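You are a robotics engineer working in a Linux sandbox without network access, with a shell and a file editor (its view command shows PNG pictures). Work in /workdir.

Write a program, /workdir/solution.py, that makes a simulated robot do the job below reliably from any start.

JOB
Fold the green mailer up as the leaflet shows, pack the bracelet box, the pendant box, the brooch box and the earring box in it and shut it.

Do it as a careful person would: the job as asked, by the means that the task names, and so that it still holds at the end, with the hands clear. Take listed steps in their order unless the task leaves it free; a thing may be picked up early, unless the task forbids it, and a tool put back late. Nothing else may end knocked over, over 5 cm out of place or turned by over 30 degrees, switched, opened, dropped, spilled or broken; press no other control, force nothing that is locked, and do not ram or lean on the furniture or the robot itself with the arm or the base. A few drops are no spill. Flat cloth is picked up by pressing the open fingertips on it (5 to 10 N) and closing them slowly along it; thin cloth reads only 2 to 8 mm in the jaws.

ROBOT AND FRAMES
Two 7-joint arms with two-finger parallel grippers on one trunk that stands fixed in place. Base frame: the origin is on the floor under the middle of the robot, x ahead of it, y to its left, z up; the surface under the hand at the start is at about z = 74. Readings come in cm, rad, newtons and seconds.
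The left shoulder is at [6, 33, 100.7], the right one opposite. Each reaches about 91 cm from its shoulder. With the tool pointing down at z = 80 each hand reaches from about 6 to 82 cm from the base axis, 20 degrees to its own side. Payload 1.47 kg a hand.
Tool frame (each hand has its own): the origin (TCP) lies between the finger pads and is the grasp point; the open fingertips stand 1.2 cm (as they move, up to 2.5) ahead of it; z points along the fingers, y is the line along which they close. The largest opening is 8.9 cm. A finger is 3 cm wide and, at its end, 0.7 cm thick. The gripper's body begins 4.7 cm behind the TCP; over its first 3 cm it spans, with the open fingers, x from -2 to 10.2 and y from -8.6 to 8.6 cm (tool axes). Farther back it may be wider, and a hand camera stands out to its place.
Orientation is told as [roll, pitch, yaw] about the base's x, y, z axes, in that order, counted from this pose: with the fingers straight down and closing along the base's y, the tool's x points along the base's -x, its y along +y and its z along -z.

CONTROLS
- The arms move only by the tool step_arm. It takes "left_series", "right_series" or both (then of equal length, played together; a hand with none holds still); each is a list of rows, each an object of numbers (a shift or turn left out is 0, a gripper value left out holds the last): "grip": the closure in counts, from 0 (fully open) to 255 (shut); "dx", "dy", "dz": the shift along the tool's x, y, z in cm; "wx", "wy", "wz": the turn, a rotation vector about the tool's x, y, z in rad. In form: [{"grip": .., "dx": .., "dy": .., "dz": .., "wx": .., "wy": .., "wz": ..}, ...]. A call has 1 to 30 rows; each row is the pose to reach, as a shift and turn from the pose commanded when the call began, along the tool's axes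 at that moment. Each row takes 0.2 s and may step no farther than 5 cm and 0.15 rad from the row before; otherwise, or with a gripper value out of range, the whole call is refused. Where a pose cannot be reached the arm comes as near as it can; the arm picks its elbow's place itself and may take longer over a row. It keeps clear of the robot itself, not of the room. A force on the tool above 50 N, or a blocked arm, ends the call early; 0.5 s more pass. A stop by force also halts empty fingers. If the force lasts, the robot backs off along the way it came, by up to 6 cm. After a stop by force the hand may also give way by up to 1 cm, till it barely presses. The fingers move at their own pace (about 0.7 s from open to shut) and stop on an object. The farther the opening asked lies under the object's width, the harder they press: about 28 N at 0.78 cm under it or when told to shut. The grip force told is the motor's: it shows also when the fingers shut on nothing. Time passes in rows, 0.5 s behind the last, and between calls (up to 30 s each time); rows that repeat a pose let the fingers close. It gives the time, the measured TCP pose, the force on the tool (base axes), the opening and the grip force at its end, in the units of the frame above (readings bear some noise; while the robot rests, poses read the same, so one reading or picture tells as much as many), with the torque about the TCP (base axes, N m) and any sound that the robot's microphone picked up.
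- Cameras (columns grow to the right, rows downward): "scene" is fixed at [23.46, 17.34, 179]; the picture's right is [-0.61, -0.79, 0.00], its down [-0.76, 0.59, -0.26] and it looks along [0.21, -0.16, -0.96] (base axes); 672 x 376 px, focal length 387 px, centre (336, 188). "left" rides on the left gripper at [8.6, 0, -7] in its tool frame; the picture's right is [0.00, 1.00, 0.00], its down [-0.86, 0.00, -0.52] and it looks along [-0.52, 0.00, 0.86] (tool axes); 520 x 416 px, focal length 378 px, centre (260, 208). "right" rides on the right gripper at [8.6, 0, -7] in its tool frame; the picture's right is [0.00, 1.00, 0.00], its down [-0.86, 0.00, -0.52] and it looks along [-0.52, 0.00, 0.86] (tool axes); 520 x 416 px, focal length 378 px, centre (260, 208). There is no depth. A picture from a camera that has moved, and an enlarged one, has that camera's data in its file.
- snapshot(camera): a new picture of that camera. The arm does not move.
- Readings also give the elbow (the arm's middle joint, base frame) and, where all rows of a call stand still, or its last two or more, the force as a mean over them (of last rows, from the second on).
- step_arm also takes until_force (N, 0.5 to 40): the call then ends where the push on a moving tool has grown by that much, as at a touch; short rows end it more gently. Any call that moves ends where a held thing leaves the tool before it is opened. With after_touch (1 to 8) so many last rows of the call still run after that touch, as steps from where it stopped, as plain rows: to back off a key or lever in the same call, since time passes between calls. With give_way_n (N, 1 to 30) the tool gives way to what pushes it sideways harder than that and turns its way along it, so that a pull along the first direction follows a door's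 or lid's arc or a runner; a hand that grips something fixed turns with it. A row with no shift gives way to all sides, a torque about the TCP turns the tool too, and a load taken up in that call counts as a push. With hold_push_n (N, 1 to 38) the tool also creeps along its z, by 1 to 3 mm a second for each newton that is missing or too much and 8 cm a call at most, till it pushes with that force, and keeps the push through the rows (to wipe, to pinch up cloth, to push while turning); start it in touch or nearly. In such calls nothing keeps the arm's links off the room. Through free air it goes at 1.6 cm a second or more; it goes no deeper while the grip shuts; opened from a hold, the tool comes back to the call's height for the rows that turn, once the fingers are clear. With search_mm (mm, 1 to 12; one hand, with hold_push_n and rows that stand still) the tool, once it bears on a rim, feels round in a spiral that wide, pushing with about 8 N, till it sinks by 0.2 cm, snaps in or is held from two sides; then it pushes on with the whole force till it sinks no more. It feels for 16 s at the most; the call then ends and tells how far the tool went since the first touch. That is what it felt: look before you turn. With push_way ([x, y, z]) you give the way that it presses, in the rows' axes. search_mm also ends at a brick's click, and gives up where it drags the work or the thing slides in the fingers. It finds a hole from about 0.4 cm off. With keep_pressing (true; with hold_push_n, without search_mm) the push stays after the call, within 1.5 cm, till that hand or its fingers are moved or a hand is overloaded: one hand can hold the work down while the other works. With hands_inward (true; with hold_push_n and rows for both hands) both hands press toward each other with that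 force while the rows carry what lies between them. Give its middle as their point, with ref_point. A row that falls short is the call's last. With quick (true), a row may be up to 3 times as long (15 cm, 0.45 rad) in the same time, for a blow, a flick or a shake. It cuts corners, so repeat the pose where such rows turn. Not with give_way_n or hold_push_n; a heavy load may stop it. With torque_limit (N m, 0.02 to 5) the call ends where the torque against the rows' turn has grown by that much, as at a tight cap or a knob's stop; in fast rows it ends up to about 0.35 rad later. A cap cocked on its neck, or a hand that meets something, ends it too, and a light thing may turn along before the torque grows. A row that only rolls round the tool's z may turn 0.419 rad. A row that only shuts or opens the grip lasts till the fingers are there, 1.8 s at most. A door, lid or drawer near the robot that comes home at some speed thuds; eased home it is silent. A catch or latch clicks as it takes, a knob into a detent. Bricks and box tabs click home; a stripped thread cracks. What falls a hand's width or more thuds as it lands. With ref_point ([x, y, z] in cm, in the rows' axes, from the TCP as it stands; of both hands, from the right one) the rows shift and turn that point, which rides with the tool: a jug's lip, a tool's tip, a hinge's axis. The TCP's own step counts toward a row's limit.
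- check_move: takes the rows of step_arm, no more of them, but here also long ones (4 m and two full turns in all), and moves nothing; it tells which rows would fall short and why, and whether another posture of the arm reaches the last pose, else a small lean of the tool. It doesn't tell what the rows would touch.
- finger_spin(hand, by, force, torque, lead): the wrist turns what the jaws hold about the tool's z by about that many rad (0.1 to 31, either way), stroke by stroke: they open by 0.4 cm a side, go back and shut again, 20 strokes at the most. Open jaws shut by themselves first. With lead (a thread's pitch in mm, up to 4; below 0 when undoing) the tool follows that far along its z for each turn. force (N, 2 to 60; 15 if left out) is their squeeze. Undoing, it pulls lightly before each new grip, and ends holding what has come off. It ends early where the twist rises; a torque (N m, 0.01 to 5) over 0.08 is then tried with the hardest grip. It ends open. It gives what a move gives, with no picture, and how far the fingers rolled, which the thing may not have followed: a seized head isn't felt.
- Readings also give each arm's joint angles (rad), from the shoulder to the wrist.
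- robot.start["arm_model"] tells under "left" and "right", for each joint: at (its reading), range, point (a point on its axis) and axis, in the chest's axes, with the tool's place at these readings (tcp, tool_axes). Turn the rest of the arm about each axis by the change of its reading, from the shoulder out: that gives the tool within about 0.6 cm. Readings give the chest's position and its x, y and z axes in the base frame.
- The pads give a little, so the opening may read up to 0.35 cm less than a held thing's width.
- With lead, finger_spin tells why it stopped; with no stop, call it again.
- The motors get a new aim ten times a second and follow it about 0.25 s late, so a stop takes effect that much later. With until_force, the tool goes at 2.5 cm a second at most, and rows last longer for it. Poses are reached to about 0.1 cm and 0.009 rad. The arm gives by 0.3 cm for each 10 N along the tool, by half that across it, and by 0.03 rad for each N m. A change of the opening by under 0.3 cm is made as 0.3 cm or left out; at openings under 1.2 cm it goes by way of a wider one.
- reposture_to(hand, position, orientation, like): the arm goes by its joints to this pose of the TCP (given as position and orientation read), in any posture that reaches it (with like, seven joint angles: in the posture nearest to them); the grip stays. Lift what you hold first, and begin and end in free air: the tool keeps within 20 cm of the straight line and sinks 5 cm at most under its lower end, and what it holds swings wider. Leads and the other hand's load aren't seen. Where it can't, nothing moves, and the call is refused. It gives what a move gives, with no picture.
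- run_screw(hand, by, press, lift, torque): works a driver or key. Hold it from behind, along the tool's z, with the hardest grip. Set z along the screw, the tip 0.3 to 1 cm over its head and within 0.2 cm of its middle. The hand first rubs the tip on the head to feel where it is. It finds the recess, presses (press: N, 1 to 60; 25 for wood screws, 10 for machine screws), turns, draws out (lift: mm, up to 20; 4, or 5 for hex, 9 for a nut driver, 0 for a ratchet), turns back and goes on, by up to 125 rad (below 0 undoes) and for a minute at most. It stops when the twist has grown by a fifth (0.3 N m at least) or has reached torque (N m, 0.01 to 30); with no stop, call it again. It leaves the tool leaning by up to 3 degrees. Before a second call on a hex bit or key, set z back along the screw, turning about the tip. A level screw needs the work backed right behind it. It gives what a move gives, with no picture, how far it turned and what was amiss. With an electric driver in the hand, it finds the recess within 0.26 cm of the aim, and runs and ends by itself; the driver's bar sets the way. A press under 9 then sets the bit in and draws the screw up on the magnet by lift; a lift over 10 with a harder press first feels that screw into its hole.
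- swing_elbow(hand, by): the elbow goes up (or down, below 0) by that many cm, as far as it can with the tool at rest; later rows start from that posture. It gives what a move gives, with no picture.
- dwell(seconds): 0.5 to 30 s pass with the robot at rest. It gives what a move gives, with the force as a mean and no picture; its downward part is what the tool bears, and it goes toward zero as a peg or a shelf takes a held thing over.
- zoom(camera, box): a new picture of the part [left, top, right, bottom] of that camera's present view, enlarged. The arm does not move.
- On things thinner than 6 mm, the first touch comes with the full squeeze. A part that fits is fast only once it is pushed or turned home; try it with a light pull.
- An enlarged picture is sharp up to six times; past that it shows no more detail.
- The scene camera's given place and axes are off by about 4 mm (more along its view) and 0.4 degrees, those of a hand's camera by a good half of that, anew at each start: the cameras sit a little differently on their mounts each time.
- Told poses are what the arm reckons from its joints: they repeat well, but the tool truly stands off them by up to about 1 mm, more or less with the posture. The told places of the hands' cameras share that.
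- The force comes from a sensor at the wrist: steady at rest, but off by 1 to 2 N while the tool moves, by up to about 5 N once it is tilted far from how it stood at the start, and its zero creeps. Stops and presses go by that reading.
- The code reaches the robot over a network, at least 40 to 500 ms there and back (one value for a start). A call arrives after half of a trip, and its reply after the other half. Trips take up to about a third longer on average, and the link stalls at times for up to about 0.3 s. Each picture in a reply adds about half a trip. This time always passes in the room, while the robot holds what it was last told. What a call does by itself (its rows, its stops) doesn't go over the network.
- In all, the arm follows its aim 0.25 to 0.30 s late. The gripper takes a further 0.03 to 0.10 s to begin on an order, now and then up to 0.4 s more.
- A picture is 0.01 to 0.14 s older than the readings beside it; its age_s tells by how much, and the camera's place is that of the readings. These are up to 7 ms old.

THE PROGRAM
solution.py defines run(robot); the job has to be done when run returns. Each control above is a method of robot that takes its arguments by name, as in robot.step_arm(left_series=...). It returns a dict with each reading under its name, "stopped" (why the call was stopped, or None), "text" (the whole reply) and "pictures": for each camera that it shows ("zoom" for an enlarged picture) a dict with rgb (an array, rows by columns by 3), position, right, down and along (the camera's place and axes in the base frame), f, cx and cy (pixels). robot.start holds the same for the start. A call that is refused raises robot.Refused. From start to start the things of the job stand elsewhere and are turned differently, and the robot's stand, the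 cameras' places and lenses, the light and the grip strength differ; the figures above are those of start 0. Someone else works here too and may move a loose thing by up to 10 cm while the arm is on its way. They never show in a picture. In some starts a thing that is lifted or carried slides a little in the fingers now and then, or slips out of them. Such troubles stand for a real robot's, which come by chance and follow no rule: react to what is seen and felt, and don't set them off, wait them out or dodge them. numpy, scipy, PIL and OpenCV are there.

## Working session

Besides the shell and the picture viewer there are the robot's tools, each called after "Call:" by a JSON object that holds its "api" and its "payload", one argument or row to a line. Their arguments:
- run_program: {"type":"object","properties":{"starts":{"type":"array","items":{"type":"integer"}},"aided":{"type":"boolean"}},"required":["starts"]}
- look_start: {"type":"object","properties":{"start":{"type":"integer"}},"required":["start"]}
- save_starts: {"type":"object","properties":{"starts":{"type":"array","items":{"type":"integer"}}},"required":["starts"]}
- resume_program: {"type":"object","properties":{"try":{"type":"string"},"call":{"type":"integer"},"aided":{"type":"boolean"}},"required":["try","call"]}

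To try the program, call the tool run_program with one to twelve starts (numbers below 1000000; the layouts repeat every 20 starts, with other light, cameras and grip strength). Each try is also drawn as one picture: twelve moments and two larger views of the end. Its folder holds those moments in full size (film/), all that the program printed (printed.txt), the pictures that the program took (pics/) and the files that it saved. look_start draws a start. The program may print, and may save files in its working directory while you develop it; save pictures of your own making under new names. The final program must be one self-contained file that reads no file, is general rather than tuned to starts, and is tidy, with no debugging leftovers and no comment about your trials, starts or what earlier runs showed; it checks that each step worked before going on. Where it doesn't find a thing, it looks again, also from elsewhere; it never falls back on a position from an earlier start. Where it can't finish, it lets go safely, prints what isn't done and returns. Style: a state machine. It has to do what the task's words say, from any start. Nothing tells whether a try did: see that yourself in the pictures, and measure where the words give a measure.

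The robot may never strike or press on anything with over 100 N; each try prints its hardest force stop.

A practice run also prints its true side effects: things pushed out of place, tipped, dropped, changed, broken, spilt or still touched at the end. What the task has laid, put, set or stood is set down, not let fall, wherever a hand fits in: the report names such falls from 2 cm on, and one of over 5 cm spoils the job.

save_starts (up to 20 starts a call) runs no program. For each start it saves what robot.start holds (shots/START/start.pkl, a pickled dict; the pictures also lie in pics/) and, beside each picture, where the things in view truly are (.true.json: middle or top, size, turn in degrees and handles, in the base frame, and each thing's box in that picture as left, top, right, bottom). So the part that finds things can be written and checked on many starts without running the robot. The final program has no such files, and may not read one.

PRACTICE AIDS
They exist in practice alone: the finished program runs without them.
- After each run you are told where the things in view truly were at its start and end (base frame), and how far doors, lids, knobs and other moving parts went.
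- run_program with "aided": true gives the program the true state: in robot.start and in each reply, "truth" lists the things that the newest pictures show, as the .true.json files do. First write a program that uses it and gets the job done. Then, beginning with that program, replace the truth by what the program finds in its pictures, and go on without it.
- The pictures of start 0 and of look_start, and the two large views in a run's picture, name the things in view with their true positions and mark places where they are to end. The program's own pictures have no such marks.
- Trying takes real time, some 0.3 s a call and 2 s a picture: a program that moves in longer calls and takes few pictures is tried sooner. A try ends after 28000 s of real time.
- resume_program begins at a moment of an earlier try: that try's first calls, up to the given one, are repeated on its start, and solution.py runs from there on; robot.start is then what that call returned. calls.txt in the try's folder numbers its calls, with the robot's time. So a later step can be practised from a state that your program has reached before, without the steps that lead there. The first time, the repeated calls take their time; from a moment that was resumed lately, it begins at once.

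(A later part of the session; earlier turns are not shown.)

View /tmp/a.png

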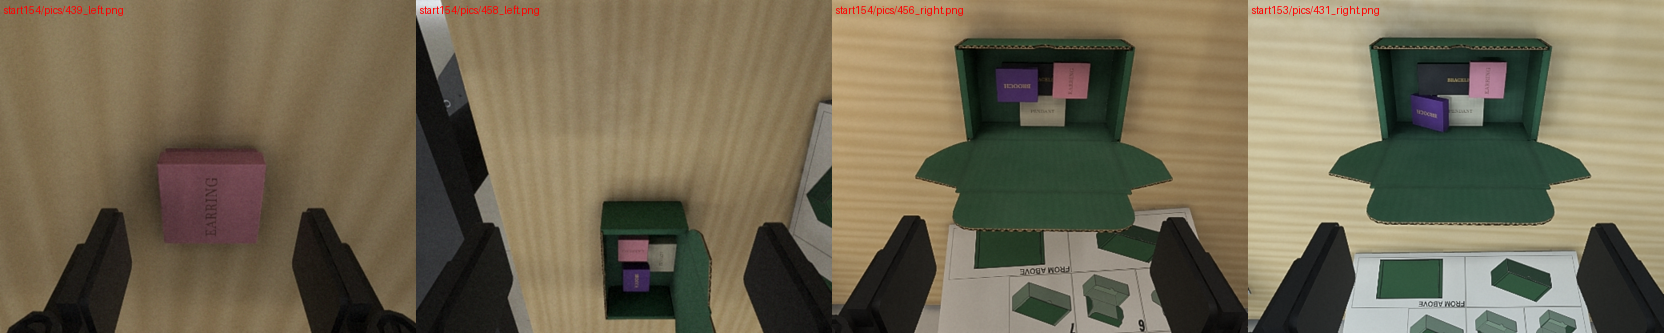

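```bash
cd /workdir && cat src/p6_pack.py; grep -n -A22 "def press_lid" src/p5_lid.py
```

```text
# ----------------------------------------------------------------------------- moving the boxes

# Where each box goes in the tray, in the order of packing. The hand only fits near the tray's middle, so the two small
# boxes lie on the long one. Place of the box's underside; turn of the hand in the tray; turns of the hand on the box
# (0: closing across its width); lean of the hand toward its camera; how far the box is shoved toward the back wall.
Slot = collections.namedtuple("Slot", "place turns grips lean shove")
SLOTS = {
    "bracelet box": Slot((-1.5, 0, CARD), (tilted(-5, 0, 90), tilted(-5, 0, -90)), (0, 180), 0, 0),
    "pendant box": Slot((1.9, 0, CARD), (tilted(),), (90, -90), 22, 2.5),
    "brooch box": Slot((-1.3, -3.15, CARD + Box.height), (tilted(),), (90, -90), 0, 0),
    "earring box": Slot((-1.3, 3.4, CARD + Box.height), (tilted(),), (0, 90, 180, -90), 0, 0),
}
Grasp = collections.namedtuple("Grasp", "hand turn lean")
OVER_TABLE, OVER_WALL = 4.5, 8.5
CROWDING = (-1, 0.3), (0.3, 1.0), (1.0, 3.0)
QUARTERS = 0, 180, 90, -90
# Strokes of a fingertip that pushes a box: how far past the box's side it is, and how high over its top.
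TIPPING = (-2.6, 4), (-2.6, -1.5), (3.4, 0), (3.4, 4)
RAKING = (-2.6, 4), (-2.6, -0.5), (6.5, -0.5), (5.5, 4)


def hands_for(box):
    """The hand on a box's side of the table; near the middle, the other one too."""
    return sorted(HANDS, key=lambda hand: -SIDE[hand] * box.origin[1])[:1 if abs(box.origin[1]) > 15 else 2]


class Packer:
    """The moves that take the boxes about. They are carried low, and set down by touch."""

    def __init__(self, rig, sight):
        self.rig, self.sight, self.boxes, self.holder = rig, sight, {}, None
        self.crossing = 0  # the side wall that a box has been taken over without being set down yet

    @staticmethod
    def width(box, grasp):
        return box.size[0 if grasp.turn % 180 else 1]

    def others(self, box):
        return [other for other in self.boxes.values() if other and other.name != box.name]

    def on_box(self, box, grasp):
        """The hand as it holds a box: with about half its strength, which the card bears."""
        depth = 0.6 if grasp.lean == 0 else 0.3 + 1.6 * abs(sin(grasp.lean))
        return box.pose((0, 0, depth), rot_z(grasp.turn) @ tilted(-grasp.lean), grip_for(self.width(box, grasp) - 0.2))

    def around_box(self, box, grasp):
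        return self.on_box(box, grasp).with_grip(grip_for(self.width(box, grasp) + 2.4))

    def approach(self, box, grasp):
        """From a pose within easy reach, by way of one that shows the box, down to it."""
        pose = self.around_box(box, grasp)
        hover = pose.moved(pose.axes[:, 2] * -8).with_grip(OPEN)
        reach = (hover.p - self.rig.arms[grasp.hand].points[1]) * (1, 1, 0)
        length = np.linalg.norm(reach)
        return [hover.moved(UP * 5 + reach * (np.clip(length, 34, 56) / length - 1)), hover, pose]

    def crowding(self, box, path, mailer):
        """How much the hand along a path comes near anything but the bare table; 0 is not at all."""
        table, card = self.sight.table, mailer.points()
        fields = (table.under(self.others(box), 0.4), 2.2, 3), (table.room(table.free) <= 0.5, 4.0, 3), (table.tall(), 22, 60)
        worst = 0.0
        for pose in in_steps(path, 4, 0.4):
            points = hand_points(pose)
            worst = max(worst, sum(table.at(cells, points[points[:, 2] < TABLE + height]).sum() / many for cells, height, many in fields)
                        + 8 * max(0.0, 0.6 - hand_gap(pose, card[card[:, 2] > TABLE + 1])))
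        return worst

    def choose(self, box, options, path_of, mailer, checked, crowded):
        """The option whose way an arm can go and is crowded within some bounds; only its first poses are checked for that."""
        options = [o for o in options if crowded[0] < self.crowding(box, path_of(o)[1:checked], mailer) <= crowded[1]]
        with contextlib.suppress(Trouble):
            return self.rig.choose(options, lambda o: {o[0].hand: path_of(o)}, 0.2 if crowded[1] < 1 else -0.1)
        return None

    def pick(self, box, grasp):
        """Takes a box after a look at it from close by; gives it as it lay."""
        rig, hand = self.rig, grasp.hand
        high, hover, _ = self.approach(box, grasp)
        self.boxes[box.name] = None
        rig.come(hand, high, 0)
        rig.go(hand, hover, step=2.5)
        seen = self.sight.box_in(box.name, self.sight.views(hand))
        if seen is None:
            raise Trouble(f"the {box.name} is no longer where it was")
        seen = seen.placed(*seen.origin[:2], box.yaw + wrap(seen.yaw - box.yaw, 90 if box.size[0] == box.size[1] else 180))
        if np.linalg.norm(seen.origin - box.origin) > 2 or abs(seen.yaw - box.yaw) > 12:
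            self.boxes[box.name] = seen
            raise Trouble(f"the {box.name} has moved")
        pose = self.around_box(seen, grasp)
        rig.go(hand, pose.moved(pose.axes[:, 2] * -2.5), step=1.5)
        if likeness(seen, self.sight.views(hand)) < 0.6:
            raise Trouble(f"the {box.name} is no longer under the hand")
        if rig.go(hand, pose, step=0.5, until_force=5):
            raise Trouble(f"a finger has met something beside the {box.name}")
        rig.go(hand, pose.with_grip(grip_for(self.width(box, grasp) + 0.6)), self.on_box(seen, grasp))
        self.holder = hand
        self.check_hold(box, grasp)
        return seen

    def check_hold(self, box, grasp):
        if not self.rig.squeezes(grasp.hand) or self.rig.width(grasp.hand) > self.width(box, grasp) + 0.5:
            raise Trouble(f"the {box.name} is not properly in the fingers")

    def lower(self, hand, pose, beyond=0.35):
        """Lowers the held box by touch to a pose or a little beyond it. It may come to rest on another box."""
        self.rig.go(hand, pose.moved(UP * -beyond), step=0.5, until_force=6)
        if self.rig.pose(hand).p[2] > pose.p[2] + Box.height + 0.3:
            raise Trouble("the box meets something on its way down")

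    def release(self):
        hand, self.holder = self.holder, None
        self.rig.grip(hand, grip_for(self.rig.width(hand) + 0.9))

    def push(self, box, ways, stroke, mailer):
        """Pushes a box with the shut fingers in the first of some ways (degrees from its length) that a hand can go."""
        def path_of(option):
            grasp, way, aside = option
            start, turn = -box.size[1 if way % 180 else 0] / 2, rot_z(way) @ tilted(grasp.lean, aside, grasp.turn)
            return [box.pose(rot_z(way) @ (start + on, 0, box.height + over), turn, SHUT) for on, over in stroke]
        options = [(Grasp(hand, turn, lean), way, aside) for way, hand, aside, lean, turn in
                   itertools.product(ways, hands_for(box), (0, 30, -30), (0, 40, -40), (90, -90))]
        option = self.choose(box, options, path_of, mailer, None, (-1, 1.0))
        self.boxes[box.name] = None
        if option is None:
            raise Trouble(f"no hand can get at the {box.name}")
        hand, path = option[0].hand, path_of(option)
        self.rig.come(hand, path[0], 0)
        self.rig.go(hand, *path, step=0.5, until_force=9)
        self.rig.retire(hand)

    def rake(self, box, mailer):
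        """Draws a box that no hand can grip over free table, toward where the hand moves with ease."""
        table, goal = self.sight.table, unit(box.local(self.rig.rest_place[hands_for(box)[0]])[:2])
        taken, ways = ~table.free | table.under([mailer, *self.others(box)], 0.5), []
        for gain, way in sorted(((goal @ (cos(way), sin(way)), way) for way in QUARTERS), reverse=True):
            sweep = table.under([box.shifted(length * cos(way), length * sin(way)) for length in (4, 8)], 0)
            if gain > 0.5 and not (sweep & taken).any():
                ways.append(way)
        self.push(box, ways, RAKING, mailer)

    def shifting_path(self, box, grasp, place):
        start, end = (self.on_box(b, grasp) for b in (box, place))
        return [start.moved(UP * OVER_TABLE), end.moved(UP * OVER_TABLE), end.moved(UP * 1.8), end]

    def shift_box(self, box, places, mailer):
        """Lays a box down in the first of some places on the table that a hand can take it to.
        One that stands on its edge is only laid flat, and one that cannot be gripped is only drawn nearer."""
        rig = self.rig
        if box.stands:
            self.push(box, (90, -90), TIPPING, mailer)
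            return

        def path_of(option):
            return self.approach(box, option[0]) + self.shifting_path(box, *option)
        turns = [turn for turn in QUARTERS if self.width(box, Grasp(None, turn, 0)) < 7]
        for crowded, leans, place in itertools.product(CROWDING, ((0,), (25, -25)), places):
            options = [(Grasp(*grasp), place) for grasp in itertools.product(hands_for(box), turns, leans)]
            option = self.choose(box, options, path_of, mailer, None, crowded)
            if option:
                break
        else:
            self.rake(box, mailer)
            return
        grasp, hand = option[0], option[0].hand
        path = self.shifting_path(self.pick(box, grasp), *option)
        rig.go(hand, *path[:3], step=2.0)
        self.check_hold(box, grasp)
        self.lower(hand, path[3])
        self.release()
        rig.shift(hand, UP * 6, step=2.0)
        rig.retire(hand)

    def packing_path(self, box, grasp, turn, mailer):
        """Up from the table, to the tray's side, round to the slot's heading, up, over the wall and down into the slot."""
        start, slot = self.on_box(box, grasp), SLOTS[box.name]
        in_tray = mailer.axes @ turn @ rot_z(-grasp.turn) @ box.axes.T
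        end = Pose(mailer.world(slot.place) + in_tray @ (start.p - box.origin), in_tray @ start.axes, start.grip)
        end = end.moved(UP * box.size[1] / 2 * np.linalg.norm(in_tray[2, :2]))
        lifted, over = start.moved(UP * OVER_TABLE), Pose((*end.p[:2], start.p[2] + OVER_WALL), end.axes, end.grip)
        x, y, _ = mailer.world((-2, 24 * SIDE[grasp.hand], 0))
        turned = Pose(lifted.p, rot_z(heading(in_tray)) @ start.axes, start.grip)
        return [lifted, *[Pose((x, y, pose.p[2]), pose.axes, pose.grip) for pose in (lifted, turned, over)], over, end]

    def slide_in_hand(self, box, grasp):
        """How far the held box, which lay as given, has slid in the fingers."""
        was, now = self.on_box(box, grasp), self.rig.pose(grasp.hand)
        turn = now.axes @ was.axes.T
        due = Box(box.name, now.p + turn @ (box.origin - was.p), heading(turn @ box.axes))
        views = self.sight.views(grasp.hand)
        seen = fit(due, views, shrinks=(8, 4))
        across = unit(now.axes[:, 0] * (1, 1, 0))
        slide = (seen.origin - due.origin) @ across
        if likeness(seen, views) < 0.5 or abs(slide) > 1.6:
            raise Trouble(f"the {box.name} hangs askew in the fingers")
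        return across * slide * (abs(slide) > 0.3)

    def packing_option(self, box, mailer, crowded):
        """A grasp and a turn with which a hand can take a box from where it lies to its slot; or None."""
        slot, hand = SLOTS[box.name], HAND[1 if box.origin[1] > mailer.origin[1] else -1]
        options = [(Grasp(hand, grip, slot.lean), turn) for grip in slot.grips for turn in slot.turns if not box.stands]
        return self.choose(box, options, lambda o: self.approach(box, o[0]) + self.packing_path(box, *o, mailer),
                           mailer, -2, (-1, crowded))

    def make_handy(self, box, spots, mailer):
        """Lays a box down on one of some spots, turned so that it can be packed from there."""
        places = [box.placed(*spot, box.yaw + turn) for spot in spots for turn in (0, 30, -30, 60, -60, 90, -90)]
        handy = list(itertools.islice((place for place in places if self.packing_option(place, mailer, 0.3)), 6))
        self.shift_box(box, handy + places[::7], mailer)

    def pack_box(self, box, option, mailer):
        rig, grasp, hand, slot = self.rig, option[0], option[0].hand, SLOTS[box.name]
        box = self.pick(box, grasp)
        lifted, arrived, turned, raised, over, end = self.packing_path(box, *option, mailer)
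        rig.go(hand, lifted, arrived, turned, step=2.5)
        self.check_hold(box, grasp)
        slide = np.zeros(3) if slot.shove else self.slide_in_hand(box, grasp)  # The back wall places a shoved box.
        self.sight.confirm(mailer, hand)
        self.crossing = SIDE[hand]
        rig.go(hand, raised, over.moved(-slide), step=2.5)
        self.check_hold(box, grasp)
        shove = mailer.axes[:, 0] * slot.shove
        if slot.shove:
            self.lower(hand, end.moved(UP * (Box.height + 0.8) - slide))
            rig.shift(hand, shove, step=0.4)
        self.lower(hand, end.moved(shove - slide), beyond=slot.place[2])
        self.release()
        self.crossing = 0
        rig.shift(hand, UP * 7, step=1.5)
        rig.retire(hand)

    def put_back(self, mailer):
        """Sets a box that is still in the fingers down on the table."""
        rig, hand = self.rig, self.holder
        rig.sync(hand)
        if rig.squeezes(hand):
            pose = rig.aims[hand]
            x, y, _ = mailer.local(pose.p)
            if abs(y) < 20 and abs(x) < 12:
                lifted = Pose((*pose.p[:2], TABLE + OVER_WALL + 3), pose.axes, pose.grip)
                rig.go(hand, lifted, lifted.moved(mailer.axes[:, 1] * (24 * SIDE[hand] - y)), step=2.0)
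            rig.shift(hand, UP * min(0.0, TABLE + 2.3 - rig.aims[hand].p[2]), step=0.5, until_force=6)
        self.release()
107:    def press_lid(self, side):
108-        """Presses the lid home; the finger's height tells whether it is."""
109-        hand = HAND[side]
110-        self.rig.push(hand, 10, -UP)
111-        height = self.local(hand, pad_edge(self.rig.pose(hand).grip, -side))[2]
112-        self.let_up(hand)
113-        if height > LID_HINGE + 0.35:
114-            raise Trouble("the lid does not go all the way down")
```

```bash
cd /workdir && cmp solution.py runs/115_start151/solution.py && echo same && wc -l solution.py src/*.py && cat mk.sh && cat src/p5_lid.py
```

```text
same
  2098 solution.py
     1 src/arms_saved.py
   129 src/dev.py
    13 src/e1.py
    22 src/e2.py
    41 src/e3.py
    17 src/e4.py
    14 src/e5.py
     8 src/e6.py
     2 src/e7.py
     5 src/e8.py
    23 src/e9.py
   111 src/lib0.py
   460 src/p1_geometry.py
   250 src/p2_rig.py
   373 src/p3_sight.py
   396 src/p4_fold.py
   114 src/p5_lid.py
   244 src/p6_pack.py
   261 src/p7_job.py
     2 src/x_cross.py
    11 src/x_drop.py
    13 src/x_exp.py
     8 src/x_lag.py
    10 src/x_peek.py
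    18 src/x_rake.py
    12 src/x_roll.py
     3 src/x_two.py
  4659 total
#!/bin/bash
# ./mk.sh [final] | ./mk.sh [stop=STATE] [resume=RUN:CALL] [keep]
cd /workdir; cat src/p[1-7]_*.py > solution.py
if [ "$1" != final ]; then cat src/dev.py >> solution.py
python3 - "$@" <<'P' >> solution.py
import sys,pickle,glob,base64,zlib
for a in sys.argv[1:]:
    k,_,v=a.partition('=')
    if k=='stop': print('STOP_AT=%r'%v)
    if k=='keep': print('KEEP=True')
    if k=='add': print(open(v).read())
    if k=='resume':
        r,n=v.split(':'); s=pickle.load(open(glob.glob('runs/%s*/states.pkl'%r)[0],'rb'))[int(n)]
        print('RESUME=pickle.loads(zlib.decompress(base64.b64decode(%r)))'%base64.b64encode(zlib.compress(pickle.dumps(s))).decode())
P
fi
python3 -c "import ast;ast.parse(open('solution.py').read())"; python3 -m pyflakes solution.py 2>/dev/null | head

    def clear_rim(self, side):
        """Pushes into the tray whatever lies across the top of a side wall."""
        rig, hand, path = self.rig, HAND[side], [self.on_side_wall(side, y, 6.6, 0, -1.2) for y in (17, 6)]
        rig.choose([0], lambda _: {hand: path})
        rig.come(hand, path[0])
        rig.go(hand, path[0], step=1.0)
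        rig.go(hand, path[1], step=2.8)
        rig.retire(hand)

    # The lid stands upright on the back wall; its wings are pushed round like the ears.

    def on_front_corner(self, side, z=3.2, width=0.0):
        return self.mailer.pose((-2.7 + (3.2 - z) * 0.27, side * 9.5, z), tilted(-15), grip_for(width))

    def clamp_tray(self, side):
        rig, hand = self.rig, HAND[side]
        self.come_first(hand, self.on_front_corner(side, 7, 3.2), 1)
        rig.go(hand, *[self.on_front_corner(side, z, width) for z, width in ((7, 3.2), (3.2, 3.2), (3.2, 2))], step=1.5)
        self.pinch(hand, "the side wall", 0.6, 1.4)
        rig.shift(hand, UP * -0.2)

    def free_tray(self, side):
        rig, hand = self.rig, HAND[side]
        rig.grip(hand, grip_for(3.0))
        rig.go(hand, self.on_front_corner(side, 8, 3.0), step=1.5)
        rig.retire(hand)

    def wing_path(self, side):
        outward = self.mailer.axes[:, 1] * side
        places = [(9.6, 12.6), (7.3, 12.6), (5.5, 12.6), (4.0, 12.2), (2.9, 11.4), (2.2, 10.3), (2.1, 9.0), (2.2, 7.8),
                  (2.5, 6.6), (3.0, 5.4), (3.8, 4.6), (4.6, 4.6)]
        path = [self.mailer.pose((x, side * y, 12.0), rot_z(side * np.interp(y, (6, 11), (20, 0))) @ tilted(0, 70 * side, 180), SHUT)
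                for x, y in places]
        return [path[0].moved(outward * 3)] + path

    def fold_wing(self, side):
        rig, hand, path = self.rig, HAND[side], self.wing_path(side)
        rig.choose([0], lambda _: {HAND[-side]: [self.on_front_corner(-side)], hand: path[::3]})
        self.clamp_tray(-side)
        rig.come(hand, path[0])
        rig.go(hand, *path, step=1.2)
        rig.go(hand, path[9], path[7], path[6].moved(self.mailer.axes[:, 1] * side * 7), step=2)
        rig.retire(hand)
        self.free_tray(-side)

    # The tuck flap is broken in between the fingers, then held doubled over while the lid swings down.

    def at_tuck(self, side, lid, tuck, along, lean, width, finger=0, outward=0, y=4.5, roll=1):
        """The hand's tip (0), rear pad (1) or front pad (-1) on the tuck flap, or on the lid where along is below 0."""
        corner = vec(WALL_X - LID * sin(lid), y * side, LID_HINGE + LID * cos(lid))
        angle, grip = lid + (tuck if along > 0 else 0), grip_for(width)
        place = corner + along * vec(-sin(angle), 0, cos(angle)) + abs(finger) * CARD / 2 * vec(cos(angle), 0, sin(angle))
        return self.mailer.pose(place, tilted(-lean, outward * side, 90 * side * roll), grip, pad_edge(grip, -finger * side * roll))

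    def break_tuck(self, side):
        rig, hand = self.rig, HAND[side]
        path = [self.at_tuck(side, -t / 8, t, 2.6, t * 7 / 8, 0, 0, 65, 5.2, -1) for t in span(0, 118, 7)]
        first = path[0].with_grip(grip_for(5))
        rig.choose([0], lambda _: {HAND[-side]: [self.on_front_corner(-side)], hand: path[::4]})
        self.clamp_tray(-side)
        rig.come(hand, first.moved(first.axes[:, 2] * -6), 1)
        rig.go(hand, first, first.with_grip(grip_for(2)), step=1.5)
        self.pinch(hand, "the tuck flap")
        rig.go(hand, *path[1:])
        rig.go(hand, *path[:8:-1])
        rig.grip(hand, grip_for(3))
        rig.shift(hand, rig.aims[hand].axes[:, 2] * -11)
        rig.retire(hand)
        self.free_tray(-side)

    def doubling_path(self, side):
        return [self.at_tuck(side, 0, tuck, along, -15, width, -1) for tuck, along, width in
                ((45, 4.3, 5.5), (55, 4.2, 5.5), (65, 4.1, 5.5), (75, 4.0, 5.5), (85, 3.9, 5.5), (97, 3.7, 5.2),
                 (110, 3.5, 4.5), (122, 3.5, 3.9), (132, 3.5, 3.0), (134, 3.5, 2.75))]

    def shutting_path(self, side):
        path = [self.at_tuck(side, a, 134, -2.9, a - 15, 2.75, 1) for a in span(0, 68, 5)]
        path += [self.at_tuck(side, 68, 0, -2.9, lean, w, 1) for lean, w in ((40, 3.0), (27, 3.7), (15, 4.7), (8, 6))]
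        return path + [self.on_lid(side, a) for a in span(72, 88, 4)]

    def on_lid(self, side, angle):
        return self.at_tuck(side, angle, 0, -2.9, 8, 6, 1)

    def swing_lid(self, side):
        """Brings the lid down with its flaps inside the tray."""
        rig, hand = self.rig, HAND[side]
        doubling, shutting = self.doubling_path(side), self.shutting_path(side)
        rig.choose([0], lambda _: {HAND[-side]: [self.on_front_corner(-side)], hand: doubling[::3]})
        self.clamp_tray(-side)
        rig.come(hand, doubling[0])
        rig.go(hand, *doubling, step=1.0)
        self.free_tray(-side)
        for k in range(0, len(shutting), 2):
            rig.go(hand, *shutting[k:k + 2], step=1.0)
            if np.linalg.norm(rig.force(hand)) > 22:
                rig.go(hand, *shutting[k::-1])
                raise Trouble("the lid jams")

    def come_onto_lid(self, side):
        """Takes a lid that stands ajar the rest of its way down."""
        path = [self.on_lid(side, a) for a in span(min(self.mailer.folds["lid"], 84) - 4, 88, 4)]
        self.rig.choose([0], lambda _: {HAND[side]: path[::3]})
        self.come_first(HAND[side], path[0], 2)
        self.rig.go(HAND[side], *path, step=0.8)

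    def press_lid(self, side):
        """Presses the lid home; the finger's height tells whether it is."""
        hand = HAND[side]
        self.rig.push(hand, 10, -UP)
        height = self.local(hand, pad_edge(self.rig.pose(hand).grip, -side))[2]
        self.let_up(hand)
        if height > LID_HINGE + 0.35:
            raise Trouble("the lid does not go all the way down")
```

```bash
cd /workdir; ls runs | tail -15; cat runs/115_start154/printed.txt; sed -n 415,450p runs/115_start154/calls.txt | cut -c1-220
```

```text
110_start140
111_start140
112_start140
113_start140
114_start140
115_start151
115_start152
115_start153
115_start154
115_start155
115_start156
115_start157
115_start158
115_start159
115_start160
Trying to shut the lid: the lid does not go all the way down.
415 857.5 s snapshot
416 857.7 s snapshot
417 863.8 s reposture_to
418 863.9 s snapshot
419 869.5 s reposture_to
420 869.6 s snapshot
421 869.9 s snapshot
422 870.2 s snapshot
423 877.9 s reposture_to
424 880.2 s step_arm
425 880.3 s snapshot
426 880.6 s snapshot
427 883.1 s step_arm
428 884.2 s step_arm
429 885.1 s step_arm
430 887.4 s reposture_to
431 889.4 s step_arm
432 892.3 s step_arm
433 893.6 s step_arm
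434 897.7 s step_arm
435 900.2 s step_arm
436 901.3 s step_arm
437 903.4 s step_arm
438 905.1 s step_arm
439 908.1 s reposture_to
440 909.6 s step_arm
441 911.1 s step_arm
442 913.4 s step_arm
443 918.9 s reposture_to
444 925.2 s reposture_to
445 925.3 s snapshot
446 930.9 s reposture_to
447 931.0 s snapshot
448 931.3 s snapshot
449 931.5 s snapshot
450 938.8 s reposture_to
```

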